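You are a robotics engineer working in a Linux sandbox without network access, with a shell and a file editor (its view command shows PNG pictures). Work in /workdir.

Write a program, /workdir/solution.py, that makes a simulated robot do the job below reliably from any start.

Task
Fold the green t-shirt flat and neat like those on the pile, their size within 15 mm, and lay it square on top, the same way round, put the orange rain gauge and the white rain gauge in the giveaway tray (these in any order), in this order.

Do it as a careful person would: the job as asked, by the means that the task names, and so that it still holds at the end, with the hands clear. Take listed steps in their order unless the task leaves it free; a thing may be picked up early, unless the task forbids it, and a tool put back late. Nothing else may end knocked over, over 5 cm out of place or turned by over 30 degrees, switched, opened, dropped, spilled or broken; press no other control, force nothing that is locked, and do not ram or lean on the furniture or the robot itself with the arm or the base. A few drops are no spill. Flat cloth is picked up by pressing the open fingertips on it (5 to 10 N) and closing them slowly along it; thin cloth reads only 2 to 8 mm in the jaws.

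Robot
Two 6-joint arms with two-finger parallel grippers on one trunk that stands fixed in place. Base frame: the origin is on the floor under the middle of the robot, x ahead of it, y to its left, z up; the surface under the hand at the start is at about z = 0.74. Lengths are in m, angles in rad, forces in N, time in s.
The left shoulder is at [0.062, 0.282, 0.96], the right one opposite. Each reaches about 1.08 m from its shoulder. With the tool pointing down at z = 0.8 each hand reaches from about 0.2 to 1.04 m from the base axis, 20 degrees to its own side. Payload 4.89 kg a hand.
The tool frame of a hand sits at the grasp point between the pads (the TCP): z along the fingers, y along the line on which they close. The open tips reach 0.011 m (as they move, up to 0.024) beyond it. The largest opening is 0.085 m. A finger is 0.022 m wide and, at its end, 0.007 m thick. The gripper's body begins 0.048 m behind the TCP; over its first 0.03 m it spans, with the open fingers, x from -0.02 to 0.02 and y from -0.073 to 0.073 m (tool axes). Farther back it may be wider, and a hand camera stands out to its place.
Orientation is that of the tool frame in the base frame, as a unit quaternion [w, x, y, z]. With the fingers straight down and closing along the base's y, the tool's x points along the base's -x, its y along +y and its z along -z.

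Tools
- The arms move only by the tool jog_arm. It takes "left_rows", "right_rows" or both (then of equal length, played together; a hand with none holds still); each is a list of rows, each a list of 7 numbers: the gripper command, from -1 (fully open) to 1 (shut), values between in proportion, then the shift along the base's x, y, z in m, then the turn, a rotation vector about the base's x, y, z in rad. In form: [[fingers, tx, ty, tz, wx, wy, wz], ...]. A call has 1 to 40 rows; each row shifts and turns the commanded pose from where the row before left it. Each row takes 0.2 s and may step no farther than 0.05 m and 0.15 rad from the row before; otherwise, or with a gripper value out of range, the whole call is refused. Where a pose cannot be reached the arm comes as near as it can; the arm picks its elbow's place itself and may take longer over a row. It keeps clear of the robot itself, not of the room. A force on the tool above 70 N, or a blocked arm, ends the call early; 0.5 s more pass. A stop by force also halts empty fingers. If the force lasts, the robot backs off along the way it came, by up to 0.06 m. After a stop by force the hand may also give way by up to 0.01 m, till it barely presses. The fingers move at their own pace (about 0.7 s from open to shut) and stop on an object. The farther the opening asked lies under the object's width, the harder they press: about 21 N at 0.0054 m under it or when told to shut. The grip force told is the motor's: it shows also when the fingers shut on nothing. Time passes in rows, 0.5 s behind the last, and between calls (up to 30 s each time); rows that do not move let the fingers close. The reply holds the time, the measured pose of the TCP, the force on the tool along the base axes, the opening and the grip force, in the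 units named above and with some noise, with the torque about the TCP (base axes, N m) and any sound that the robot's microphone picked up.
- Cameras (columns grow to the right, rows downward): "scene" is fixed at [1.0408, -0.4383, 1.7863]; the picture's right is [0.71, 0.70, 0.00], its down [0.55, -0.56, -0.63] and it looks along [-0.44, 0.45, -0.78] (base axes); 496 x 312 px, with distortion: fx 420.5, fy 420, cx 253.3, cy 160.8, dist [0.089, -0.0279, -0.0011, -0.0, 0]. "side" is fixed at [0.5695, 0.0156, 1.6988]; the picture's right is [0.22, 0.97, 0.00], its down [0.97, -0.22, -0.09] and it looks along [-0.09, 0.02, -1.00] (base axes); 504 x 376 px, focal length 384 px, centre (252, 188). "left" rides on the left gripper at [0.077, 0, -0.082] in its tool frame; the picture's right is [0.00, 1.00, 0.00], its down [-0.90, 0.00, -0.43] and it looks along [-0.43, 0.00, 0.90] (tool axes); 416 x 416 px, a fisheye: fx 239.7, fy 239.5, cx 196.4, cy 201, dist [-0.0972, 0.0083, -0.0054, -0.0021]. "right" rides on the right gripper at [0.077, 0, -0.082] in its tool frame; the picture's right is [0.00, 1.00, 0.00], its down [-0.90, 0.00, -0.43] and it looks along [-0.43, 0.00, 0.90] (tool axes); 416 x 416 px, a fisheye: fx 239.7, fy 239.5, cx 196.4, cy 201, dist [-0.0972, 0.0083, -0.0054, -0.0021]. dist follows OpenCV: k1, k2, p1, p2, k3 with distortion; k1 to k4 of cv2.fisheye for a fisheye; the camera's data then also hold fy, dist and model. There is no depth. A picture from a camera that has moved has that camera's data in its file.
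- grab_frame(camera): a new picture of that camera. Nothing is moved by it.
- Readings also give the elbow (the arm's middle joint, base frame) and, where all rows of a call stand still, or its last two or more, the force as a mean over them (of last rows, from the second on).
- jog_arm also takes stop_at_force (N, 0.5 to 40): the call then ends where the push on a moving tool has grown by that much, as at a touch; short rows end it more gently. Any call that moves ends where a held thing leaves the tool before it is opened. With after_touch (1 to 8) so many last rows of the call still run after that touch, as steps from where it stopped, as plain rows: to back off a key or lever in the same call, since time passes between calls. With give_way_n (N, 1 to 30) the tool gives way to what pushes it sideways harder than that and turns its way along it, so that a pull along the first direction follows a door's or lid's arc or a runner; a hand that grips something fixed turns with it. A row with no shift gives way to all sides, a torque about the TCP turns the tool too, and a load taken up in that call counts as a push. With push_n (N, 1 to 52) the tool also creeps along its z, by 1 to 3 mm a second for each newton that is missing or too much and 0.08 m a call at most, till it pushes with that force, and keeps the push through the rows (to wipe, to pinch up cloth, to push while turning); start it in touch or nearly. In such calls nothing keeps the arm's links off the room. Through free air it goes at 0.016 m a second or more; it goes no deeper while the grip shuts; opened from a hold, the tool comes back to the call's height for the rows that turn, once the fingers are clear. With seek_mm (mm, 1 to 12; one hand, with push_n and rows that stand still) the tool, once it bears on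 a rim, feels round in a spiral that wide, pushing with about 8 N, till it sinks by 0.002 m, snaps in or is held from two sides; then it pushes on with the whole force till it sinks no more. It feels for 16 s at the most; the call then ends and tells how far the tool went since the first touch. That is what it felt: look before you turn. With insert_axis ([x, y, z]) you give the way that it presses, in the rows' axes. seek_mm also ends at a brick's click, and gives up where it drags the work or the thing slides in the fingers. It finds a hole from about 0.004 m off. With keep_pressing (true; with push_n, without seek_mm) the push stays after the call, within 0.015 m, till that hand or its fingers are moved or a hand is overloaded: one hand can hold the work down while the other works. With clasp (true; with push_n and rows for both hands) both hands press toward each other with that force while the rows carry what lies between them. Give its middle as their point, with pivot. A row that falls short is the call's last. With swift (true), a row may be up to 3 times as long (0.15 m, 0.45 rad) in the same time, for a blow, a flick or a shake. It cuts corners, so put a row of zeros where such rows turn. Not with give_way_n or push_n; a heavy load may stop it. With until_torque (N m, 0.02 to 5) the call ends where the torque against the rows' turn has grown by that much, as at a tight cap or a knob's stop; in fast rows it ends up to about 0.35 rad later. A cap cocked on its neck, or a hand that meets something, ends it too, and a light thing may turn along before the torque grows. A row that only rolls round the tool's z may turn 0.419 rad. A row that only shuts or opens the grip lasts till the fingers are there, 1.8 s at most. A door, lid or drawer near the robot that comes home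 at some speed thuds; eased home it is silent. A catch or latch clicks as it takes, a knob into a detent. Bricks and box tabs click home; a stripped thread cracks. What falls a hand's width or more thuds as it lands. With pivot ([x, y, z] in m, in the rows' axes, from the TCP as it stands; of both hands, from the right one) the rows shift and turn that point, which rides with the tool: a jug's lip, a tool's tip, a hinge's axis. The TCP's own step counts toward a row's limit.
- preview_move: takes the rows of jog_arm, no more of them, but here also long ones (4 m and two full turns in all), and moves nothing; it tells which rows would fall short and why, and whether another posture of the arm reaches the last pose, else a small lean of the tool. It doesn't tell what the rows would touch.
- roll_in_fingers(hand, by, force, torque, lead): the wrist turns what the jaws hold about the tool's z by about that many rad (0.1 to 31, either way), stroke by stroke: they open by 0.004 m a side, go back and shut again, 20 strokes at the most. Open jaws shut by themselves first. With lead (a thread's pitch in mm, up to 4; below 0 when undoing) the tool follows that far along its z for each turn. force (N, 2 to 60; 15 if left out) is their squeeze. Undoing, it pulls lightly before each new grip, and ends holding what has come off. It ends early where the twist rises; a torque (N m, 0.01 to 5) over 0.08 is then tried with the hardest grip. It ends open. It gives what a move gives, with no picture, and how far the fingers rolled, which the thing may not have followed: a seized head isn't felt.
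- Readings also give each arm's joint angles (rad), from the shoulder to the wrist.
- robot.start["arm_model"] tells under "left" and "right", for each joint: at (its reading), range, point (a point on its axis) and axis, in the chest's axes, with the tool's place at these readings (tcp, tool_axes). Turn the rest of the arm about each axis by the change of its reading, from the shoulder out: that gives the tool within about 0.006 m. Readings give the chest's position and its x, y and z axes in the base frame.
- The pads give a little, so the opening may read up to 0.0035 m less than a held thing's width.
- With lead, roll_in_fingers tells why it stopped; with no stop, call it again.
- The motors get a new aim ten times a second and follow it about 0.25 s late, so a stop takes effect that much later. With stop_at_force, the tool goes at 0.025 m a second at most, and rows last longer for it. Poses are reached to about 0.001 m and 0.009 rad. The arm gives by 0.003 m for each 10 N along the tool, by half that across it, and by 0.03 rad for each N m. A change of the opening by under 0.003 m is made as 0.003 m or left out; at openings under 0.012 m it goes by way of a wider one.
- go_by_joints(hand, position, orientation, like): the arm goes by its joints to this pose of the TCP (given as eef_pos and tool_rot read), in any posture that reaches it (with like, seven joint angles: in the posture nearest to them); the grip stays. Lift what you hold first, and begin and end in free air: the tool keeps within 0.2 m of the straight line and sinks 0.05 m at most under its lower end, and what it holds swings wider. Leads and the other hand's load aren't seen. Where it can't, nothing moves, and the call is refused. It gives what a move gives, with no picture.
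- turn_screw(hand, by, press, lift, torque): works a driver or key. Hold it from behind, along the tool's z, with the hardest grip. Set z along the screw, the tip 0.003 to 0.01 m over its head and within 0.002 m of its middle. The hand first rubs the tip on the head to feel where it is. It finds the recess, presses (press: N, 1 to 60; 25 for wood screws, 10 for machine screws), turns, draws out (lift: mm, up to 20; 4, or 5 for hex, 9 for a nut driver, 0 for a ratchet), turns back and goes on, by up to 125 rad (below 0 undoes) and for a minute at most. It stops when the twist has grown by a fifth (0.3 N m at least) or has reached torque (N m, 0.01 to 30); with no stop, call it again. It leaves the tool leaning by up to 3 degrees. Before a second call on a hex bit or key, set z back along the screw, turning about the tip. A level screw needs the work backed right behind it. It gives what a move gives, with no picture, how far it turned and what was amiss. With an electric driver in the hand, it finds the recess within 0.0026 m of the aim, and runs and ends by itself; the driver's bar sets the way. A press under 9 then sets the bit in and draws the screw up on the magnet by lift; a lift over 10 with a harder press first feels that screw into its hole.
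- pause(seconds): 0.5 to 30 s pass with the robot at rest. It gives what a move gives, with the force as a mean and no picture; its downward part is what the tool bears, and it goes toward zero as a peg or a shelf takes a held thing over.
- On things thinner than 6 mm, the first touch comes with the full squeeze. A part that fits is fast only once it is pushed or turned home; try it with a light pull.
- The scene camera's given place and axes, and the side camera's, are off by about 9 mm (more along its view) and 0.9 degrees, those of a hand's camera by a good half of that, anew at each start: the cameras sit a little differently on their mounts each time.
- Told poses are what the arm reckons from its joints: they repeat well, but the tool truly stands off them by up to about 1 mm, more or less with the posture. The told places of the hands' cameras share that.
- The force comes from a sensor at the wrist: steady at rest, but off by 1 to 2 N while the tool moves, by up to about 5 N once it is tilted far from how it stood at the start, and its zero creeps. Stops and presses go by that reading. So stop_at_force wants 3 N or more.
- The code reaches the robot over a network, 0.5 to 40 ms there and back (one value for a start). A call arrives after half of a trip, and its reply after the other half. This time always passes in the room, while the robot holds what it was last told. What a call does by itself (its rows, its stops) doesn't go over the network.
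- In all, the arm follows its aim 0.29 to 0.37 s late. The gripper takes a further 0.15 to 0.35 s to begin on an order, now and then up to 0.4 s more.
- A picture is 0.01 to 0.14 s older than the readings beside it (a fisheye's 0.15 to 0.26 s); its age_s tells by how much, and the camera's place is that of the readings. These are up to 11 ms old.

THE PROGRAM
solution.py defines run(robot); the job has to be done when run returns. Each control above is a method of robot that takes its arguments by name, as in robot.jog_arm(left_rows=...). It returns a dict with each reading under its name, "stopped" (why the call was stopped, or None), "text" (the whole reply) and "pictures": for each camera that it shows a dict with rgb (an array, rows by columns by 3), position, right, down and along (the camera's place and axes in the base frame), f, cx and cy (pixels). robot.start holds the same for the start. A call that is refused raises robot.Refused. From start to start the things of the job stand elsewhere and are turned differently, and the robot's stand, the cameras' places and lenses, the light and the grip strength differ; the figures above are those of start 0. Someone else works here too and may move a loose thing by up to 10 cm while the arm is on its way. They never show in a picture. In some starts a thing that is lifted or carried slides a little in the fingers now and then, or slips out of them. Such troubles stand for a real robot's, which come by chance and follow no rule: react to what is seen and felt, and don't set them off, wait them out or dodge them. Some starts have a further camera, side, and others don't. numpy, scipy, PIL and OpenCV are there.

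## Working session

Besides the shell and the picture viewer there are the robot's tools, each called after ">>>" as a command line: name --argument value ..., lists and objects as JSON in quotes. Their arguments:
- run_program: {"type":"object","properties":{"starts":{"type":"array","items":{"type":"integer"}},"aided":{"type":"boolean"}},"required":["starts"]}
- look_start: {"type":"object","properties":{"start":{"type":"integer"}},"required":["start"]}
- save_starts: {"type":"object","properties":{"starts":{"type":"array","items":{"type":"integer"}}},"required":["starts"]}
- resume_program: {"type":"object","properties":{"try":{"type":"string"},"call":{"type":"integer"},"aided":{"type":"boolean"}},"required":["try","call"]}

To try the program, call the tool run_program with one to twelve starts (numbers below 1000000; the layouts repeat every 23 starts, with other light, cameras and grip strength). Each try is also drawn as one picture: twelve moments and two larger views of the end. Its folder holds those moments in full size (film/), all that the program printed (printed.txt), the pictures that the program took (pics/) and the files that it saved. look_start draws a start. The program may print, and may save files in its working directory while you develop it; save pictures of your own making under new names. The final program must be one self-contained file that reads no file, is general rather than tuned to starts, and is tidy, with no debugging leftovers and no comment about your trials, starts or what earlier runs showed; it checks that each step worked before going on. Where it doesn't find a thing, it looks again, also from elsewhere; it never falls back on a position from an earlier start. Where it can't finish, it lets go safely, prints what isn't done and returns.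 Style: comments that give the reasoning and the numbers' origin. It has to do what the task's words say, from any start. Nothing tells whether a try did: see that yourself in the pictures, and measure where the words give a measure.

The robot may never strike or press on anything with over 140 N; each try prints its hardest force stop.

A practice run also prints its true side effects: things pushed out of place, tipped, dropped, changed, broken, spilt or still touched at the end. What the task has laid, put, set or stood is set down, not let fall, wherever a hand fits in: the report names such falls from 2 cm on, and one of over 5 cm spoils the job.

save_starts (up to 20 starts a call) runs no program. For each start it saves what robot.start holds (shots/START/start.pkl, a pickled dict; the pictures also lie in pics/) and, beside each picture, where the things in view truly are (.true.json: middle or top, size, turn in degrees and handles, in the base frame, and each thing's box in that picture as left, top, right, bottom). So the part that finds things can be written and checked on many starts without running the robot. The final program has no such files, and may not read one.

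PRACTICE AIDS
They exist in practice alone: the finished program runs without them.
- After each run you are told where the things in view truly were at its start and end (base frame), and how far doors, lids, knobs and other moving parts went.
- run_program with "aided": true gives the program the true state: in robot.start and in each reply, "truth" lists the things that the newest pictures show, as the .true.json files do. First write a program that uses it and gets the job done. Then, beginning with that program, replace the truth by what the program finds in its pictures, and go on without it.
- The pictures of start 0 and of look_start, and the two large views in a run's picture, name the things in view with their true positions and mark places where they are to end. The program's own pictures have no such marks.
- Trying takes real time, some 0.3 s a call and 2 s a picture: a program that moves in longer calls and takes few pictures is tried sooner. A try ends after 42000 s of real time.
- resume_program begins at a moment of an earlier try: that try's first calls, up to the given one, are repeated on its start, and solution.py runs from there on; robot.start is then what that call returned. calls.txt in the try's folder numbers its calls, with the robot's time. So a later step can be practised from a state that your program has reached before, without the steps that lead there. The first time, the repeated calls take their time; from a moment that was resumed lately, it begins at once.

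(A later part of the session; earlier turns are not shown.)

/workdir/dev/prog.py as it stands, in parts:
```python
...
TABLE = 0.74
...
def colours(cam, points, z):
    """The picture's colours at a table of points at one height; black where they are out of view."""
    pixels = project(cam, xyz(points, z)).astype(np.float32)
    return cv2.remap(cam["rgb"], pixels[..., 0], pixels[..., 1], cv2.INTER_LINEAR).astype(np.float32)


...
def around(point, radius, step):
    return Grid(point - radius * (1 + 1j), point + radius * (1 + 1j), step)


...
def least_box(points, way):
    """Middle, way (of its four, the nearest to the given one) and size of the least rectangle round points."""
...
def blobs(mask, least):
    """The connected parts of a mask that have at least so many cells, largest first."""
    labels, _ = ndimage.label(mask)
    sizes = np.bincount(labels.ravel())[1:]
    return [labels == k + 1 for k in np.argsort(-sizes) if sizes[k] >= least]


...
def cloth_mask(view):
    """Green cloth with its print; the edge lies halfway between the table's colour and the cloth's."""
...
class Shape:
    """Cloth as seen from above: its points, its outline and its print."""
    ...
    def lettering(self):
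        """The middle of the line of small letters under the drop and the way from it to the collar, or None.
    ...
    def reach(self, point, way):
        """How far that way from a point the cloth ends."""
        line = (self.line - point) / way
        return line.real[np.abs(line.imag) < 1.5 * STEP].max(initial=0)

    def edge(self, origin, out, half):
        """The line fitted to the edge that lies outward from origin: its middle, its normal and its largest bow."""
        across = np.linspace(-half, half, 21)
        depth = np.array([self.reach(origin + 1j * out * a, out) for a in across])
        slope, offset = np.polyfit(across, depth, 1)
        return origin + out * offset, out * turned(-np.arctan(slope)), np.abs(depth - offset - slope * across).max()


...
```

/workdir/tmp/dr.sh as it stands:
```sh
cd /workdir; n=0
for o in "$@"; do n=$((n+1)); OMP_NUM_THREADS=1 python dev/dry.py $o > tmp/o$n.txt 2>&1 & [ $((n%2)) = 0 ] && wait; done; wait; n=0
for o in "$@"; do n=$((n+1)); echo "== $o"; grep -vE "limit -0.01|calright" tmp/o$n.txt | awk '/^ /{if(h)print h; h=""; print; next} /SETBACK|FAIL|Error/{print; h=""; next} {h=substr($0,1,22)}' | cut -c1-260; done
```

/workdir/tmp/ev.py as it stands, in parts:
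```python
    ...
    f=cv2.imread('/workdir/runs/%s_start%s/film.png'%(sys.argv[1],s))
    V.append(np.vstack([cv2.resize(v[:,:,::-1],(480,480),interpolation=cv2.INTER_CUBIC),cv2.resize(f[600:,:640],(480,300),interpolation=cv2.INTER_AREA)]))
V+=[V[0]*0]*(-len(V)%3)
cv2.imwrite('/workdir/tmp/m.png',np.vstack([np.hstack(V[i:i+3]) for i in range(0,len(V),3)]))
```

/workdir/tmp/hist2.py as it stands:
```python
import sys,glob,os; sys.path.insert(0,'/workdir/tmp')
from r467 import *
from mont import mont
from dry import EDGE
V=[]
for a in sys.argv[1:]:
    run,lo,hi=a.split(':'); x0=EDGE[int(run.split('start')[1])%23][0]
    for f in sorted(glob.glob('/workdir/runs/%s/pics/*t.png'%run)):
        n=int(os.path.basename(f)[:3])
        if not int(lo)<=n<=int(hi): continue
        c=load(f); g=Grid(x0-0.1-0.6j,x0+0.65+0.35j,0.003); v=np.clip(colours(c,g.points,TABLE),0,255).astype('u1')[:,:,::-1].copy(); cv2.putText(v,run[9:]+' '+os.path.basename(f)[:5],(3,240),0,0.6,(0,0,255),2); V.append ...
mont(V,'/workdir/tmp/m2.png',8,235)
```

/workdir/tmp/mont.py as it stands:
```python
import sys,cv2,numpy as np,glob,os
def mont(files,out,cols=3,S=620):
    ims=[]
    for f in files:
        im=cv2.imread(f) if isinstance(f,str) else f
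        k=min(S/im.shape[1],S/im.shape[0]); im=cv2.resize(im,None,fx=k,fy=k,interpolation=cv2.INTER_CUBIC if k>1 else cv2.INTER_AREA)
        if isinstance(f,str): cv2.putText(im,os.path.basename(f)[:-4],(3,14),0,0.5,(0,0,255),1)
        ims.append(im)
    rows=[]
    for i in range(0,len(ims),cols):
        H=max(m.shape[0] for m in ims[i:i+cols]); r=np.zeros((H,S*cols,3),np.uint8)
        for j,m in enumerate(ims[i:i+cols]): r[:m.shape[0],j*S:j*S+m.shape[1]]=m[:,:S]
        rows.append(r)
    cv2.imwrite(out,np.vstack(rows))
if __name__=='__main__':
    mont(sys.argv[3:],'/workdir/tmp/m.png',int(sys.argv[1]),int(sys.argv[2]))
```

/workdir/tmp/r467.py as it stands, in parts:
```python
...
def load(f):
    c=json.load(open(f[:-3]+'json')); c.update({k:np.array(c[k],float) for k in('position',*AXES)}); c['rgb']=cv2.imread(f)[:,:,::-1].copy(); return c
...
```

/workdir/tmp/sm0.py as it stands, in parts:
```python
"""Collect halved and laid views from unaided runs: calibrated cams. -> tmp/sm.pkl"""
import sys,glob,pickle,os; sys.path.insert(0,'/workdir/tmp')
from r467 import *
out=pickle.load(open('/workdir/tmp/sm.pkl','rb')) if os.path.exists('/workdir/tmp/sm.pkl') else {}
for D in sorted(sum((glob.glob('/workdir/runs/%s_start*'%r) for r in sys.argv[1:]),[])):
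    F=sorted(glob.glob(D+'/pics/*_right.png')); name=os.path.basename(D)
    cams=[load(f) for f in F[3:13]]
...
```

```bash
cd /workdir && python tmp/sm0.py 058 060 >/dev/null; mkdir -p tmp/hide; cat > tmp/sm4.py <<'EOF'
import sys,glob,pickle,os,re; sys.path.insert(0,'/workdir/tmp')
from r467 import *
out=pickle.load(open('/workdir/tmp/sm.pkl','rb')); R=[]
for name,(H,Ld) in out.items():
    if name[:3] not in sys.argv[1:] or not H: continue
    n,c,aim=H[-1]
    g=around(aim,0.4,0.0015); v=colours(c,g.points,TABLE+.004); B=blobs(cloth_mask(v),0.01/g.step**2)
    s=Shape(g,v,min(B,key=lambda b:abs(g.points[b].mean()-aim))); m=s.lettering(); fold,o,bow=s.edge(m[0],-m[1],0.11)
    r=[1e3*s.reach(fold+1j*o*a,-o) for a in(-0.14,-0.1,-0.058,0,0.058,0.1,0.14)]
    size=[float(x)*1e3 for x in re.findall(r'measures (\S+) by (\S+) m',open('/workdir/runs/%s/printed.txt'%name).read())[-1]]
    n2,c,aim=Ld[-1]; g=around(aim-0.04,0.2,0.001); v=colours(c,g.points,0.812); t=Shape(g,v,blobs(cloth_mask(v),1)[0]); k=t.lettering(); b=least_box(t.line,k[1]); u=b[1]
    rear=[1e3*t.reach(k[0]+1j*u*a,-u) for a in(0.085,0.04,0,-0.04,-0.085)]; L=(t.line-k[0])/u; front=[1e3*L.real[(L.imag>a)&(L.imag<b_)].max() for a,b_ in((0.08,0.12),(0.04,0.07),(-0.07,-0.04),(-0.12,-0.08))]
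    R.append([int(name.split('start')[1]),abs(fold-m[0])*1e3,bow*1e3,np.angle(-o/m[1])*100,*r,*size,*rear,*front])
R=np.array(R); np.set_printoptions(linewidth=200); print('start below bow skew | halved reach L..R (7) | size | rear L..R (5) | front L..R (4)')
print(np.round(R[np.argsort(R[:,11])]).astype(int)); print(np.round(R.mean(0),1)); print(np.round(R.std(0),1))
EOF
sed -i "s#    F=sorted(glob.glob(D+'/pics/\*_right.png')); name=os.path.basename(D)#    F=sorted(glob.glob(D+'/pics/*_right.png')); name=os.path.basename(D)\n    if len(F)<15: continue#" tmp/sm0.py; python tmp/sm0.py 059 > /dev/null; python tmp/sm4.py 058 059 060; grep -h "RESULT home\|OUTLINE\|measures" runs/05[0-7]*/log.txt | cut -c1-200 | tail -30
```

```text
start below bow skew | halved reach L..R (7) | size | rear L..R (5) | front L..R (4)
[[ 927   41    2    1  238  242  246  249  250  248  239  248  217   45   44   43   43   42  200  201  198  194]
 [ 934   35    1   -3  238  242  245  246  245  244  239  249  217   38   35   35   39   39  206  207  206  202]
 [2319   37    1    2  241  246  249  252  250  247  248  249  221   39   36   37   38   38  207  206  204  200]
 [2312   40    1    1  239  240  242  244  244  243  242  250  220   40   41   41   42   41  200  202  202  194]
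 [6912   42    1    2  234  238  244  243  247  246  243  250  220   46   44   44   46   47  194  200  200  193]
 [ 931   38    1    0  234  236  243  241  242  241  238  251  218   43   40   40   43   42  194  204  202  194]
 [ 923   38    2   -1  232  235  244  238  242  239  238  251  221   43   41   39   43   44  196  204  202  194]
 [6908   39    2   -1  238  238  247  242  243  241  237  251  219   43   43   43   43   43  195  205  205  191]
 [6907   39    2    3  242  243  246  247  246  243  239  251  221   41   41   43   45   46  202  202  199  202]
 [2317   44    2    4  231  235  243  245  247  245  245  251  220   47   45   44   46   48  189  199  199  192]
 [4602   33    1   -4  245  245  247  249  249  244  238  251  223   36   33   34   37   38  211  209  206  203]
 [ 921   35    1    0  237  237  243  243  243  242  241  251  218   39   35   35   40   37  201  208  210  204]
 [6913   39    1   -1  235  236  245  242  243  242  239  252  217   40   39   40   42   41  195  208  208  192]
 [ 928   38    1    0  238  239  248  242  245  241  240  252  221   42   41   40   43   39  196  208  208  198]
 [ 941   37    1   -1  239  239  242  243  243  242  241  253  218   42   43   43   43   44  201  205  203  193]
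 [ 942   38    1    0  237  236  245  240  242  239  236  253  219   37   36   39   44   42  199  208  205  195]
 [2310   42    3   -1  230  240  248  246  247  246  227  253  216   44   44   43   44   40  194  203  203  195]
 [2316   31    1   -4  243  243  245  247  245  243  240  253  220   39   34   34   38   35  210  206  206  202]
 [2306   39    1   -1  237  236  245  242  245  243  242  253  216   40   38   40   42   34  195  207  207  199]
 [2302   41    2    0  232  235  245  241  244  241  239  253  219   43   41   42   44   47  196  202  199  190]
 [ 940   41    2   -1  239  241  244  245  246  242  241  253  222   47   43   44   44   47  192  202  200  189]
 [ 929   34    2   -1  238  239  241  245  245  244  243  253  220   35   36   38   42   38  204  210  210  199]
 [ 933   41    2   -2  237  239  248  245  245  243  240  254  219   41   40   42   44   41  200  208  208  191]
 [6900   39    2   -1  237  238  247  242  244  243  241  254  222   43   42   43   42   44  198  206  204  190]
 [2304   36    1   -1  241  244  248  250  251  248  247  254  220   44   39   41   44   42  209  208  205  203]
 [6914   43    2    1  239  240  251  245  247  237  229  254  219   44   42   43   43   43  197  209  207  191]
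 [6911   39    1   -2  241  242  246  245  245  246  243  254  221   41   40   42   44   44  206  206  208  198]
 [6909   41    2   -1  241  242  249  247  247  245  240  255  219   44   43   43   44   44  197  208  208  195]
 [6903   41    3    0  239  243  251  247  249  244  240  255  217   45   43   43   44   43  196  208  206  193]
 [2318   38    1    0  238  238  247  243  243  243  243  255  218   42   42   42   43   40  198  208  208  195]
 [ 920   39    2    0  238  239  249  243  243  242  238  255  224   44   42   43   44   46  192  207  207  190]
 [6915   40    2    0  238  240  248  242  242  240  237  256  217   40   40   41   43   42  198  211  210  196]
 [6902   38    1    1  222  226  246  238  246  236  236  256  222   48   47   50   55   52  189  199  198  186]
 [6901   38    1    1  242  243  249  248  249  247  246  257  222   43   42   43   44   40  198  209  210  195]
 [2305   38    1    0  242  244  247  247  247  243  237  257  221   50   46   45   49   36  194  204  204  191]]
[3479.3   38.6    1.5   -0.3  237.5  239.4  246.1  244.4  245.5  242.9  239.7  252.8  219.5   42.3   40.6   41.2   43.3   42.   198.4  205.7  204.7  195.1]
[2585.2    2.6    0.6    1.7    4.3    3.8    2.4    3.2    2.4    2.8    4.     2.2    2.     3.4    3.5    3.3    3.1    3.9    5.4    3.2    3.7    4.6]
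RESULT home corners [ 0.117+0.108j -0.123+0.098j -0.121-0.103j  0.109-0.095j] sides [0.203 0.241 0.202 0.231] own [0.12 +0.056j 0.078-0.032j 0.008+0.044j 0.014-0.034j 0.114-0.001j] top 0.828 pile seen
OUTLINE x -0.124 0.129 y -0.109 0.112 letters ('-0.083-0.000j', '0.009') mark -0.028-0.001j
The folded shirt measures 0.253 by 0.221 m.
OUTLINE x -0.126 0.125 y -0.109 0.111 letters ('-0.084+0.001j', '0.043') mark -0.026+0.003j
RESULT home corners [ 0.105-0.099j  0.122+0.096j -0.115+0.104j -0.11 -0.105j] sides [0.215 0.196 0.237 0.209] own [0.113+0.036j 0.085-0.02j  0.019+0.039j 0.012-0.035j 0.116+0.011j] top 0.833 pile seen
OUTLINE x -0.125 0.126 y -0.108 0.112 letters ('-0.082+0.003j', '0.029') mark -0.026+0.003j
The folded shirt measures 0.254 by 0.219 m.
OUTLINE x -0.128 0.124 y -0.107 0.111 letters ('-0.083+0.001j', '0.016') mark -0.026+0.001j
RESULT home corners [ 0.11 -0.087j  0.111+0.1j   -0.124+0.097j -0.123-0.102j] sides [0.233 0.186 0.235 0.199] own [0.114+0.038j 0.086-0.004j 0.009+0.05j  0.011-0.031j 0.114+0.005j] top 0.826 pile seen
OUTLINE x -0.128 0.124 y -0.107 0.113 letters ('-0.082+0.000j', '0.025') mark -0.026+0.001j
The folded shirt measures 0.255 by 0.219 m.
OUTLINE x -0.125 0.129 y -0.108 0.109 letters ('-0.080-0.006j', '-0.023') mark -0.024-0.007j
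RESULT home corners [ 0.107+0.106j -0.112+0.106j -0.12 -0.095j  0.105-0.1j  ] sides [0.206 0.219 0.201 0.225] own [0.115+0.061j 0.097-0.014j 0.011+0.055j 0.015-0.026j 0.117-0.009j] top 0.831 pile seen
OUTLINE x -0.125 0.129 y -0.109 0.109 letters ('-0.079-0.006j', '-0.016') mark -0.024-0.007j
The folded shirt measures 0.253 by 0.219 m.
OUTLINE x -0.130 0.122 y -0.113 0.105 letters ('-0.087-0.005j', '0.021') mark -0.029-0.003j
RESULT home corners [ 0.111+0.098j -0.12 +0.105j -0.124-0.108j  0.116-0.092j] sides [0.19  0.232 0.213 0.24 ] own [0.105+0.031j 0.098-0.034j 0.004+0.045j 0.006-0.032j 0.114-0.001j] top 0.824 pile seen
OUTLINE x -0.130 0.122 y -0.112 0.106 letters ('-0.088-0.004j', '0.021') mark -0.029-0.003j
The folded shirt measures 0.258 by 0.222 m.
OUTLINE x -0.127 0.131 y -0.107 0.115 letters ('-0.078-0.003j', '0.061') mark -0.021-0.000j
RESULT home corners [ 0.118-0.09j   0.12 +0.094j -0.115+0.1j   -0.116-0.094j] sides [0.234 0.184 0.235 0.195] own [0.113+0.029j 0.095-0.01j  0.024+0.046j 0.017-0.037j 0.122+0.009j] top 0.828 pile seen
OUTLINE x -0.125 0.131 y -0.107 0.114 letters ('-0.077-0.002j', '0.050') mark -0.021-0.000j
The folded shirt measures 0.251 by 0.219 m.
OUTLINE x -0.129 0.122 y -0.109 0.110 letters ('-0.084+0.000j', '0.050') mark -0.027+0.003j
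RESULT home corners [ 0.109-0.094j  0.113+0.103j -0.119+0.107j -0.119-0.106j] sides [0.228 0.197 0.231 0.212] own [0.107+0.042j 0.089-0.008j 0.01 +0.046j 0.007-0.041j 0.114+0.009j] top 0.829 pile seen
OUTLINE x -0.127 0.122 y -0.107 0.111 letters ('-0.083+0.001j', '0.039') mark -0.027+0.003j
The folded shirt measures 0.251 by 0.220 m.
OUTLINE x -0.130 0.121 y -0.109 0.110 letters ('-0.087+0.002j', '0.029') mark -0.030+0.002j
RESULT home corners [ 0.121+0.1j   -0.122+0.106j -0.125-0.097j  0.112-0.087j] sides [0.188 0.243 0.203 0.237] own [ 0.121+0.057j  0.081+0.005j  0.007+0.043j -0.005-0.046j  0.108+0.008j] top 0.829 pile
OUTLINE x -0.130 0.120 y -0.110 0.109 letters ('-0.088+0.001j', '0.038') mark -0.030+0.002j
```

```bash
cd /workdir && sed -i 's/for p in poses for dz in (0, 0.07)):\n                        across/XX/' src/d_things.py && grep -n "dz in (0, 0.07)" src/d_things.py && bash tmp/dr.sh "" | tail; cp dev/prog.py solution.py && cp solution.py old/solution062.py && python -c "import solution" && diff old/solution060.py solution.py
```

```text
140:                    if all(reachable("left", shifted(p, dz=dz)) for p in poses for dz in (0, 0.07)):
== 
10 | 0.2 | OK | t=234 
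       gap 0.022 halve:1448>fold_half:1418>release:1244
20 | 0.6 | OK | t=248 
       gap 0.021 halve:1448>fold_half:1418>release:1244
885,886c885,887
<         low = [{"left": shifted(p, dz=0.008)} for p in poses[:3]]
<         high = [{"left": shifted(p, dz=TRAY_RIM - TABLE + 0.011)} for p in poses]
---
>         # A gauge can slide 0.03 in the fingers and still be held, so its foot crosses the wall with that to spare.
>         wall = TRAY_RIM - TABLE
>         low, raised, high = ([{"left": shifted(p, dz=dz)} for p in poses] for dz in (0.008, wall + 0.008, wall + 0.03))
888c889
<         arms.move(*low, *(high[2:] if slot else ()), speed=0.2)
---
>         arms.move(*low[:3], *(high[2:] if slot else ()), *raised[3:], speed=0.2)
891c892
<             arms.move(*high[::-1], speed=0.2)
---
>             arms.move(*(raised[:2] + high[2:])[::-1], speed=0.2)
```

>>> run_program --starts '[6900,6904,6905,6906,6910,6916,6917,6918,6919,6920,6921,6922]'

```text
start 6900: the program ran to its end; ended at 345 s after 230 calls; force stops 0; side effects: none; picture: runs/062_start6900/film.png
truly, at the start (base frame, m): green t-shirt middle [0.683, -0.087, 0.766], its own corners (two of the hem, then the upper outer ends) [[0.625, -0.099, 0.746], [0.659, -0.058, 0.742], [0.687, -0.122, 0.741], [0.709, 0.057, 0.747]], the middle of its top edge [0.73, -0.057, 0.742], 21% lying open; orange rain gauge middle [0.677, 0.161, 0.788], turned 152.0 degrees; giveaway tray top [0.5, 0.247, 0.744], turned -96.0 degrees; white rain gauge middle [0.75, 0.267, 0.788], turned 128.0 degrees; giveaway tray middle [0.5, 0.247, 0.76], turned -96.0 degrees; folded green t-shirt middle [0.652, -0.527, 0.792], turned -67.0 degrees; folded green t-shirt middle [0.655, -0.521,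 0.771], turned -66.0 degrees
truly, at the end (base frame, m): green t-shirt middle [0.647, -0.528, 0.812], its own corners (two of the hem, then the upper outer ends) [[0.741, -0.421, 0.804], [0.731, -0.523, 0.804], [0.666, -0.478, 0.803], [0.678, -0.563, 0.811]], the middle of its top edge [0.758, -0.464, 0.808], 29% lying open; orange rain gauge middle [0.496, 0.211, 0.792], turned -131.0 degrees; giveaway tray top [0.499, 0.247, 0.744], turned -96.0 degrees; white rain gauge middle [0.504, 0.285, 0.792], turned -137.0 degrees; folded green t-shirt middle [0.655, -0.523, 0.792], turned -66.0 degrees; folded green t-shirt middle [0.658, -0.518, 0.771], turned -65.0 degrees; folded green t-shirt middle [0.657, -0.524, 0.75], turned -67.0 degrees; giveaway tray middle [0.499, 0.247, 0.76], turned -96.0 degrees
The folded shirt measures 0.254 by 0.218 m.
The shirt is on the pile and both gauges are in the tray.

start 6904: the program ran to its end; ended at 368 s after 243 calls; force stops 0; side effects: none; picture: runs/062_start6904/film.png
truly, at the start (base frame, m): green t-shirt middle [0.611, -0.26, 0.766], its own corners (two of the hem, then the upper outer ends) [[0.565, -0.298, 0.746], [0.576, -0.246, 0.742], [0.63, -0.29, 0.741], [0.567, -0.121, 0.747]], the middle of its top edge [0.638, -0.212, 0.742], 20% lying open; orange rain gauge middle [0.793, 0.041, 0.788], turned -130.0 degrees; giveaway tray top [0.519, 0.157, 0.744], turned -72.0 degrees; white rain gauge middle [0.776, 0.196, 0.788], turned -39.0 degrees; giveaway tray middle [0.519, 0.157, 0.76], turned -72.0 degrees
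truly, at the end (base frame, m): green t-shirt middle [0.685, -0.662, 0.811], its own corners (two of the hem, then the upper outer ends) [[0.824, -0.655, 0.803], [0.784, -0.71, 0.803], [0.723, -0.626, 0.803], [0.691, -0.69, 0.817]], the middle of its top edge [0.794, -0.699, 0.816], 30% lying open; orange rain gauge middle [0.531, 0.122, 0.792], turned 157.0 degrees; giveaway tray top [0.518, 0.158, 0.744], turned -72.0 degrees; white rain gauge middle [0.507, 0.193, 0.792], turned -110.0 degrees; folded green t-shirt middle [0.696, -0.666, 0.792], turned -109.0 degrees; folded green t-shirt middle [0.701, -0.667, 0.771], turned -108.0 degrees; folded green t-shirt middle [0.696, -0.669, 0.75], turned -109.0 degrees; giveaway tray middle [0.518, 0.158, 0.76], turned -72.0 degrees
The folded shirt measures 0.247 by 0.220 m.
The shirt is on the pile and both gauges are in the tray.

start 6905: the program ran to its end; ended at 592 s after 353 calls; force stops 0; side effects: none; picture: runs/062_start6905/film.png
truly, at the start (base frame, m): green t-shirt middle [0.924, -0.192, 0.766], its own corners (two of the hem, then the upper outer ends) [[0.865, -0.201, 0.746], [0.901, -0.162, 0.742], [0.925, -0.227, 0.741], [0.957, -0.05, 0.747]], the middle of its top edge [0.972, -0.164, 0.742], 20% lying open; orange rain gauge middle [0.752, 0.37, 0.788], turned -165.0 degrees; giveaway tray top [0.766, 0.077, 0.744], turned -77.0 degrees; white rain gauge middle [0.922, 0.323, 0.788], turned -155.0 degrees; giveaway tray middle [0.766, 0.077, 0.76], turned -77.0 degrees
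truly, at the end (base frame, m): green t-shirt middle [0.916, -0.558, 0.812], its own corners (two of the hem, then the upper outer ends) [[1.036, -0.526, 0.804], [1.017, -0.578, 0.804], [0.963, -0.521, 0.803], [0.919, -0.589, 0.811]], the middle of its top edge [1.042, -0.553, 0.805], 30% lying open; orange rain gauge middle [0.776, 0.041, 0.792], turned 115.0 degrees; giveaway tray top [0.767, 0.077, 0.744], turned -77.0 degrees; white rain gauge middle [0.757, 0.113, 0.792], turned 130.0 degrees; folded green t-shirt middle [0.92, -0.559, 0.792], turned -94.0 degrees; folded green t-shirt middle [0.925, -0.559, 0.771], turned -92.0 degrees; folded green t-shirt middle [0.924, -0.565, 0.75], turned -92.0 degrees; giveaway tray middle [0.767, 0.077, 0.76], turned -77.0 degrees
Once more: it sticks out
The folded shirt measures 0.256 by 0.224 m.
The shirt is on the pile and both gauges are in the tray.

start 6906: the program ran to its end; ended at 351 s after 228 calls; force stops 0; side effects: none; picture: runs/062_start6906/film.png
truly, at the start (base frame, m): green t-shirt middle [0.551, -0.252, 0.766], its own corners (two of the hem, then the upper outer ends) [[0.492, -0.261, 0.746], [0.528, -0.222, 0.742], [0.552, -0.287, 0.741], [0.584, -0.11, 0.747]], the middle of its top edge [0.599, -0.224, 0.742], 20% lying open; orange rain gauge middle [0.674, -0.049, 0.788], turned 91.0 degrees; giveaway tray top [0.452, 0.109, 0.744], turned -96.0 degrees; white rain gauge middle [0.619, 0.255, 0.788], turned 57.0 degrees; giveaway tray middle [0.452, 0.109, 0.76], turned -96.0 degrees; folded green t-shirt middle [0.483, -0.556, 0.792], turned -97.0 degrees; folded green t-shirt middle [0.487, -0.556, 0.771], turned -96.0 degrees; folded green t-shirt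 middle [0.481, -0.563, 0.75], turned -98.0 degrees
truly, at the end (base frame, m): green t-shirt middle [0.477, -0.555, 0.812], its own corners (two of the hem, then the upper outer ends) [[0.606, -0.517, 0.804], [0.581, -0.574, 0.803], [0.501, -0.514, 0.803], [0.493, -0.598, 0.812]], the middle of its top edge [0.603, -0.562, 0.808], 29% lying open; orange rain gauge middle [0.449, 0.073, 0.792], turned 175.0 degrees; giveaway tray top [0.451, 0.11, 0.744], turned -96.0 degrees; white rain gauge middle [0.456, 0.147, 0.792], turned 141.0 degrees; folded green t-shirt middle [0.485, -0.556, 0.792], turned -96.0 degrees; folded green t-shirt middle [0.49, -0.555, 0.771], turned -94.0 degrees; folded green t-shirt middle [0.485, -0.561, 0.75], turned -97.0 degrees; giveaway tray middle [0.451, 0.11, 0.76], turned -96.0 degrees
The folded shirt measures 0.253 by 0.222 m.
The shirt is on the pile and both gauges are in the tray.

start 6910: the program ran to its end; ended at 371 s after 230 calls; force stops 0; side effects: none; picture: runs/062_start6910/film.png
truly, at the start (base frame, m): green t-shirt middle [0.453, 0.086, 0.766], its own corners (two of the hem, then the upper outer ends) [[0.405, 0.051, 0.746], [0.419, 0.102, 0.742], [0.47, 0.056, 0.741], [0.416, 0.228, 0.747]], the middle of its top edge [0.482, 0.133, 0.742], 20% lying open; orange rain gauge middle [0.525, 0.214, 0.788], turned -180.0 degrees; giveaway tray top [0.353, 0.317, 0.744], turned -111.0 degrees; white rain gauge middle [0.644, 0.336, 0.788], turned -29.0 degrees; giveaway tray middle [0.353, 0.317, 0.76], turned -111.0 degrees; folded green t-shirt middle [0.469, -0.315, 0.792], turned -69.0 degrees; brochure box middle [0.845, 0.57, 0.785], turned -86.0 degrees; folded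 green t-shirt middle [0.472, -0.309, 0.771], turned -68.0 degrees; sticker box middle [0.845, 0.35, 0.765], turned -97.0 degrees; folded green t-shirt middle [0.47, -0.314, 0.75], turned -71.0 degrees
truly, at the end (base frame, m): green t-shirt middle [0.461, -0.317, 0.812], its own corners (two of the hem, then the upper outer ends) [[0.551, -0.219, 0.804], [0.543, -0.284, 0.804], [0.46, -0.259, 0.803], [0.493, -0.325, 0.818]], the middle of its top edge [0.58, -0.27, 0.807], 29% lying open; orange rain gauge middle [0.339, 0.285, 0.792], turned -112.0 degrees; giveaway tray top [0.353, 0.319, 0.744], turned -111.0 degrees; white rain gauge middle [0.366, 0.355, 0.792], turned 40.0 degrees; folded green t-shirt middle [0.473, -0.314, 0.792], turned -68.0 degrees; folded green t-shirt middle [0.476, -0.308, 0.771], turned -67.0 degrees; folded green t-shirt middle [0.474, -0.313, 0.75], turned -69.0 degrees; brochure box middle [0.845, 0.57, 0.785], turned -86.0 degrees
Once more: a pose is out of reach
The folded shirt measures 0.253 by 0.218 m.
The shirt is on the pile and both gauges are in the tray.

start 6916: the program ran to its end; ended at 322 s after 211 calls; force stops 0; side effects: none; picture: runs/062_start6916/film.png
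truly, at the start (base frame, m): green t-shirt middle [0.561, -0.119, 0.766], its own corners (two of the hem, then the upper outer ends) [[0.502, -0.129, 0.746], [0.538, -0.089, 0.742], [0.563, -0.154, 0.741], [0.591, 0.024, 0.747]], the middle of its top edge [0.608, -0.09, 0.742], 20% lying open; orange rain gauge middle [0.534, 0.191, 0.788], turned 91.0 degrees; giveaway tray top [0.342, 0.243, 0.744], turned -90.0 degrees; white rain gauge middle [0.699, 0.253, 0.788], turned 66.0 degrees; brochure box middle [0.895, 0.42, 0.785], turned -86.0 degrees
truly, at the end (base frame, m): green t-shirt middle [0.534, -0.499, 0.812], its own corners (two of the hem, then the upper outer ends) [[0.654, -0.505, 0.804], [0.577, -0.54, 0.807], [0.577, -0.47, 0.803], [0.539, -0.541, 0.813]], the middle of its top edge [0.658, -0.531, 0.808], 29% lying open; orange rain gauge middle [0.344, 0.206, 0.792], turned -176.0 degrees; giveaway tray top [0.343, 0.242, 0.744], turned -90.0 degrees; white rain gauge middle [0.343, 0.28, 0.792], turned 160.0 degrees; folded green t-shirt middle [0.544, -0.502, 0.792], turned -110.0 degrees; folded green t-shirt middle [0.549, -0.502, 0.771], turned -109.0 degrees; folded green t-shirt middle [0.543, -0.503, 0.75], turned -111.0 degrees; giveaway tray middle [0.343, 0.242, 0.76], turned -90.0 degrees
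The folded shirt measures 0.258 by 0.218 m.
The shirt is on the pile and both gauges are in the tray.

start 6917: the program ran to its end; ended at 373 s after 237 calls; force stops 0; side effects: none; picture: runs/062_start6917/film.png
truly, at the start (base frame, m): green t-shirt middle [0.518, -0.363, 0.766], its own corners (two of the hem, then the upper outer ends) [[0.468, -0.396, 0.746], [0.485, -0.345, 0.742], [0.534, -0.394, 0.741], [0.49, -0.22, 0.747]], the middle of its top edge [0.55, -0.318, 0.742], 20% lying open; orange rain gauge middle [0.696, 0.056, 0.788], turned 91.0 degrees; giveaway tray top [0.415, 0.051, 0.744], turned 144.0 degrees; white rain gauge middle [0.68, 0.145, 0.788], turned -158.0 degrees; giveaway tray middle [0.415, 0.051, 0.76], turned 144.0 degrees; brochure box middle [0.895, 0.22, 0.785], turned -86.0 degrees
truly, at the end (base frame, m): green t-shirt middle [0.56, -0.767, 0.811], its own corners (two of the hem, then the upper outer ends) [[0.698, -0.729, 0.803], [0.652, -0.785, 0.803], [0.59, -0.721, 0.803], [0.569, -0.808, 0.815]], the middle of its top edge [0.681, -0.791, 0.808], 29% lying open; orange rain gauge middle [0.444, 0.034, 0.792], turned 55.0 degrees; giveaway tray top [0.414, 0.054, 0.744], turned 145.0 degrees; white rain gauge middle [0.385, 0.077, 0.792], turned -147.0 degrees; folded green t-shirt middle [0.572, -0.768, 0.792], turned -101.0 degrees; folded green t-shirt middle [0.576, -0.773, 0.771], turned -99.0 degrees; folded green t-shirt middle [0.572, -0.779, 0.75], turned -101.0 degrees
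The folded shirt measures 0.251 by 0.218 m.
The shirt is on the pile and both gauges are in the tray.

start 6918: the program ran to its end; ended at 341 s after 217 calls; force stops 0; side effects: none; picture: runs/062_start6918/film.png
truly, at the start (base frame, m): green t-shirt middle [0.531, -0.153, 0.766], its own corners (two of the hem, then the upper outer ends) [[0.479, -0.183, 0.746], [0.499, -0.133, 0.742], [0.544, -0.186, 0.741], [0.512, -0.009, 0.747]], the middle of its top edge [0.566, -0.111, 0.742], 20% lying open; orange rain gauge middle [0.603, 0.299, 0.788], turned -170.0 degrees; giveaway tray top [0.399, 0.202, 0.744], turned -102.0 degrees; white rain gauge middle [0.63, 0.109, 0.788], turned 149.0 degrees; brochure box middle [0.895, 0.42, 0.785], turned -86.0 degrees; sticker box middle [0.895, 0.2, 0.765], turned -97.0 degrees
truly, at the end (base frame, m): green t-shirt middle [0.445, -0.555, 0.812], its own corners (two of the hem, then the upper outer ends) [[0.551, -0.493, 0.811], [0.544, -0.558, 0.804], [0.475, -0.511, 0.803], [0.479, -0.594, 0.812]], the middle of its top edge [0.571, -0.522, 0.807], 29% lying open; orange rain gauge middle [0.39, 0.168, 0.792], turned -92.0 degrees; giveaway tray top [0.397, 0.203, 0.744], turned -103.0 degrees; white rain gauge middle [0.405, 0.24, 0.792], turned -134.0 degrees; folded green t-shirt middle [0.449, -0.552, 0.792], turned -81.0 degrees; folded green t-shirt middle [0.455, -0.541, 0.771], turned -80.0 degrees; folded green t-shirt middle [0.453, -0.546, 0.75], turned -82.0 degrees; giveaway tray middle [0.397, 0.203, 0.76], turned -103.0 degrees
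The folded shirt measures 0.258 by 0.224 m.
The shirt is on the pile and both gauges are in the tray.

start 6919: the program ran to its end; ended at 649 s after 357 calls; force stops 0; side effects: none; picture: runs/062_start6919/film.png
truly, at the start (base frame, m): green t-shirt middle [0.951, -0.34, 0.766], its own corners (two of the hem, then the upper outer ends) [[0.909, -0.382, 0.746], [0.916, -0.329, 0.742], [0.973, -0.367, 0.741], [0.894, -0.205, 0.747]], the middle of its top edge [0.974, -0.289, 0.742], 20% lying open; orange rain gauge middle [0.792, 0.138, 0.788], turned -138.0 degrees; giveaway tray top [0.813, -0.059, 0.744], turned 168.0 degrees; white rain gauge middle [0.901, 0.107, 0.788], turned -134.0 degrees; giveaway tray middle [0.813, -0.059, 0.76], turned 168.0 degrees
truly, at the end (base frame, m): green t-shirt middle [0.912, -0.693, 0.811], its own corners (two of the hem, then the upper outer ends) [[1.015, -0.614, 0.804], [0.999, -0.661, 0.804], [0.921, -0.638, 0.803], [0.937, -0.722, 0.816]], the middle of its top edge [1.028, -0.645, 0.809], 29% lying open; orange rain gauge middle [0.779, -0.047, 0.792], turned -153.0 degrees; giveaway tray top [0.814, -0.054, 0.744], turned 169.0 degrees; white rain gauge middle [0.852, -0.06, 0.792], turned -146.0 degrees; folded green t-shirt middle [0.925, -0.688, 0.792], turned -71.0 degrees; folded green t-shirt middle [0.93, -0.682, 0.771], turned -69.0 degrees; folded green t-shirt middle [0.929, -0.687, 0.75], turned -71.0 degrees
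Once more: no free sleeve shows beside the hem
The folded shirt measures 0.254 by 0.219 m.
The shirt is on the pile and both gauges are in the tray.

start 6920: the program ran to its end; ended at 396 s after 254 calls; force stops 0; side effects: none; picture: runs/062_start6920/film.png
truly, at the start (base frame, m): green t-shirt middle [0.891, 0.088, 0.766], its own corners (two of the hem, then the upper outer ends) [[0.841, 0.055, 0.746], [0.858, 0.106, 0.742], [0.907, 0.057, 0.741], [0.863, 0.231, 0.747]], the middle of its top edge [0.923, 0.133, 0.742], 20% lying open; orange rain gauge middle [0.773, 0.302, 0.788], turned 61.0 degrees; giveaway tray top [0.725, 0.464, 0.744], turned -90.0 degrees; white rain gauge middle [0.917, 0.445, 0.788], turned 84.0 degrees; giveaway tray middle [0.725, 0.464, 0.76], turned -90.0 degrees
truly, at the end (base frame, m): green t-shirt middle [0.927, -0.368, 0.812], its own corners (two of the hem, then the upper outer ends) [[1.045, -0.339, 0.804], [1.032, -0.396, 0.803], [0.968, -0.34, 0.804], [0.935, -0.404, 0.811]], the middle of its top edge [1.056, -0.376, 0.809], 29% lying open; orange rain gauge middle [0.727, 0.43, 0.792], turned -27.0 degrees; giveaway tray top [0.725, 0.465, 0.744], turned -89.0 degrees; white rain gauge middle [0.725, 0.503, 0.792], turned -6.0 degrees; folded green t-shirt middle [0.93, -0.366, 0.792], turned -98.0 degrees; folded green t-shirt middle [0.934, -0.368, 0.771], turned -96.0 degrees; giveaway tray middle [0.725, 0.465, 0.76], turned -89.0 degrees; folded green t-shirt middle [0.93, -0.374, 0.75], turned -98.0 degrees
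The folded shirt measures 0.256 by 0.222 m.
The shirt is on the pile and both gauges are in the tray.

start 6921: the program ran to its end; ended at 351 s after 227 calls; force stops 0; side effects: none; picture: runs/062_start6921/film.png
truly, at the start (base frame, m): green t-shirt middle [0.636, -0.271, 0.766], its own corners (two of the hem, then the upper outer ends) [[0.582, -0.296, 0.746], [0.606, -0.248, 0.742], [0.647, -0.304, 0.741], [0.63, -0.125, 0.747]], the middle of its top edge [0.675, -0.231, 0.742], 20% lying open; orange rain gauge middle [0.689, 0.325, 0.788], turned 70.0 degrees; giveaway tray top [0.559, 0.087, 0.744], turned -61.0 degrees; white rain gauge middle [0.695, 0.245, 0.788], turned 110.0 degrees; giveaway tray middle [0.559, 0.087, 0.76], turned -61.0 degrees; brochure box middle [0.995, 0.32, 0.785], turned -86.0 degrees
truly, at the end (base frame, m): green t-shirt middle [0.537, -0.671, 0.812], its own corners (two of the hem, then the upper outer ends) [[0.653, -0.599, 0.804], [0.631, -0.678, 0.804], [0.558, -0.619, 0.803], [0.559, -0.713, 0.813]], the middle of its top edge [0.66, -0.648, 0.809], 29% lying open; orange rain gauge middle [0.573, 0.068, 0.792], turned 41.0 degrees; giveaway tray top [0.56, 0.087, 0.744], turned -60.0 degrees; white rain gauge middle [0.541, 0.12, 0.792], turned 48.0 degrees; folded green t-shirt middle [0.543, -0.669, 0.792], turned -81.0 degrees; folded green t-shirt middle [0.549, -0.659, 0.771], turned -79.0 degrees; folded green t-shirt middle [0.547, -0.664, 0.75], turned -81.0 degrees; giveaway tray middle [0.56, 0.087, 0.76], turned -60.0 degrees
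The folded shirt measures 0.252 by 0.216 m.
The shirt is on the pile and both gauges are in the tray.

start 6922: the program ran to its end; ended at 371 s after 238 calls; force stops 0; side effects: none; picture: runs/062_start6922/film.png
truly, at the start (base frame, m): green t-shirt middle [0.833, -0.377, 0.766], its own corners (two of the hem, then the upper outer ends) [[0.775, -0.389, 0.746], [0.809, -0.348, 0.742], [0.837, -0.412, 0.741], [0.859, -0.233, 0.747]], the middle of its top edge [0.88, -0.347, 0.742], 21% lying open; orange rain gauge middle [0.892, -0.004, 0.788], turned -154.0 degrees; giveaway tray top [0.729, -0.016, 0.744], turned 48.0 degrees; white rain gauge middle [0.789, 0.174, 0.788], turned 153.0 degrees; giveaway tray middle [0.729, -0.016, 0.76], turned 48.0 degrees
truly, at the end (base frame, m): green t-shirt middle [0.783, -0.717, 0.811], its own corners (two of the hem, then the upper outer ends) [[0.933, -0.709, 0.802], [0.867, -0.733, 0.804], [0.819, -0.679, 0.803], [0.784, -0.753, 0.817]], the middle of its top edge [0.903, -0.748, 0.809], 29% lying open; orange rain gauge middle [0.705, -0.044, 0.792], turned -87.0 degrees; giveaway tray top [0.73, -0.016, 0.744], turned 48.0 degrees; white rain gauge middle [0.756, 0.013, 0.792], turned -160.0 degrees; folded green t-shirt middle [0.8, -0.722, 0.792], turned -109.0 degrees; folded green t-shirt middle [0.804, -0.724, 0.771], turned -107.0 degrees; folded green t-shirt middle [0.8, -0.727, 0.75], turned -109.0 degrees
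The folded shirt measures 0.256 by 0.218 m.
The shirt is on the pile and both gauges are in the tray.
```

```bash
cd /workdir && python - <<'EOF'
s=open('tmp/ev.py').read()
s=s.replace("V.append(np.vstack([cv2.resize(v[:,:,::-1],(480,480),interpolation=cv2.INTER_CUBIC),cv2.resize(f[600:,:640],(480,300),interpolation=cv2.INTER_AREA)]))","V.append(v[:,:,::-1])").replace("%3)","%4)").replace("i+3]","i+4]").replace("len(V),3)","len(V),4)")
open('tmp/ev.py','w').write(s)
EOF
python tmp/ev.py 062 6900:0.655:-0.523:-66 6904:0.696:-0.666:-109 6905:0.92:-0.559:-94 6906:0.485:-0.556:-96 6910:0.473:-0.314:-68 6916:0.544:-0.502:-110 6917:0.572:-0.768:-101 6918:0.449:-0.552:-81 6919:0.925:-0.688:-71 6920:0.93:-0.366:-98 6921:0.543:-0.669:-81 6922:0.8:-0.722:-109; python tmp/hist2.py 062_start6919:112:330 062_start6910:108:175
```

```text
6900 fit 0.19 pile moved 0.005 1.0deg | x -0.127 0.127 y -0.109 0.109 size 0.254 x 0.218 | box 0.254 x 0.218 turn 0.0 fill 0.94 letters 2.9deg
6904 fit 0.38 pile moved 0.012 -0.8deg | x -0.127 0.121 y -0.109 0.111 size 0.248 x 0.220 | box 0.247 x 0.220 turn 0.4 fill 0.96 letters 1.1deg
6905 fit 0.25 pile moved 0.012 -1.1deg | x -0.121 0.136 y -0.109 0.115 size 0.257 x 0.224 | box 0.257 x 0.224 turn 0.1 fill 0.91 letters 4.3deg
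6906 fit 0.36 pile moved 0.002 0.6deg | x -0.124 0.126 y -0.110 0.113 size 0.250 x 0.223 | box 0.254 x 0.218 turn 2.2 fill 0.93 letters 2.4deg
6910 fit 0.18 pile moved 0.005 1.0deg | x -0.128 0.124 y -0.106 0.111 size 0.252 x 0.217 | box 0.253 x 0.214 turn 1.6 fill 0.93 letters 1.1deg
6916 fit 0.27 pile moved 0.005 1.2deg | x -0.131 0.127 y -0.110 0.108 size 0.258 x 0.218 | box 0.254 x 0.217 turn 1.7 fill 0.94 letters 4.3deg
6917 fit 0.24 pile moved 0.004 0.0deg | x -0.127 0.123 y -0.109 0.108 size 0.250 x 0.217 | box 0.250 x 0.217 turn 0.0 fill 0.95 letters 0.6deg
6918 fit 0.46 pile moved 0.012 1.2deg | x -0.124 0.131 y -0.111 0.110 size 0.255 x 0.221 | box 0.256 x 0.219 turn 1.6 fill 0.93 letters 2.9deg
6919 fit 0.41 pile moved 0.003 0.7deg | x -0.130 0.124 y -0.108 0.110 size 0.254 x 0.218 | box 0.252 x 0.218 turn -0.9 fill 0.92 letters 1.5deg
6920 fit 0.32 pile moved 0.005 0.7deg | x -0.122 0.134 y -0.112 0.111 size 0.256 x 0.223 | box 0.253 x 0.224 turn 2.4 fill 0.92 letters 4.3deg
6921 fit 0.21 pile moved 0.004 0.3deg | x -0.123 0.128 y -0.108 0.107 size 0.251 x 0.215 | box 0.251 x 0.215 turn -0.0 fill 0.94 letters 1.1deg
6922 fit 0.31 pile moved 0.003 -0.4deg | x -0.136 0.118 y -0.109 0.108 size 0.254 x 0.217 | box 0.254 x 0.217 turn 0.0 fill 0.93 letters 1.5deg
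```

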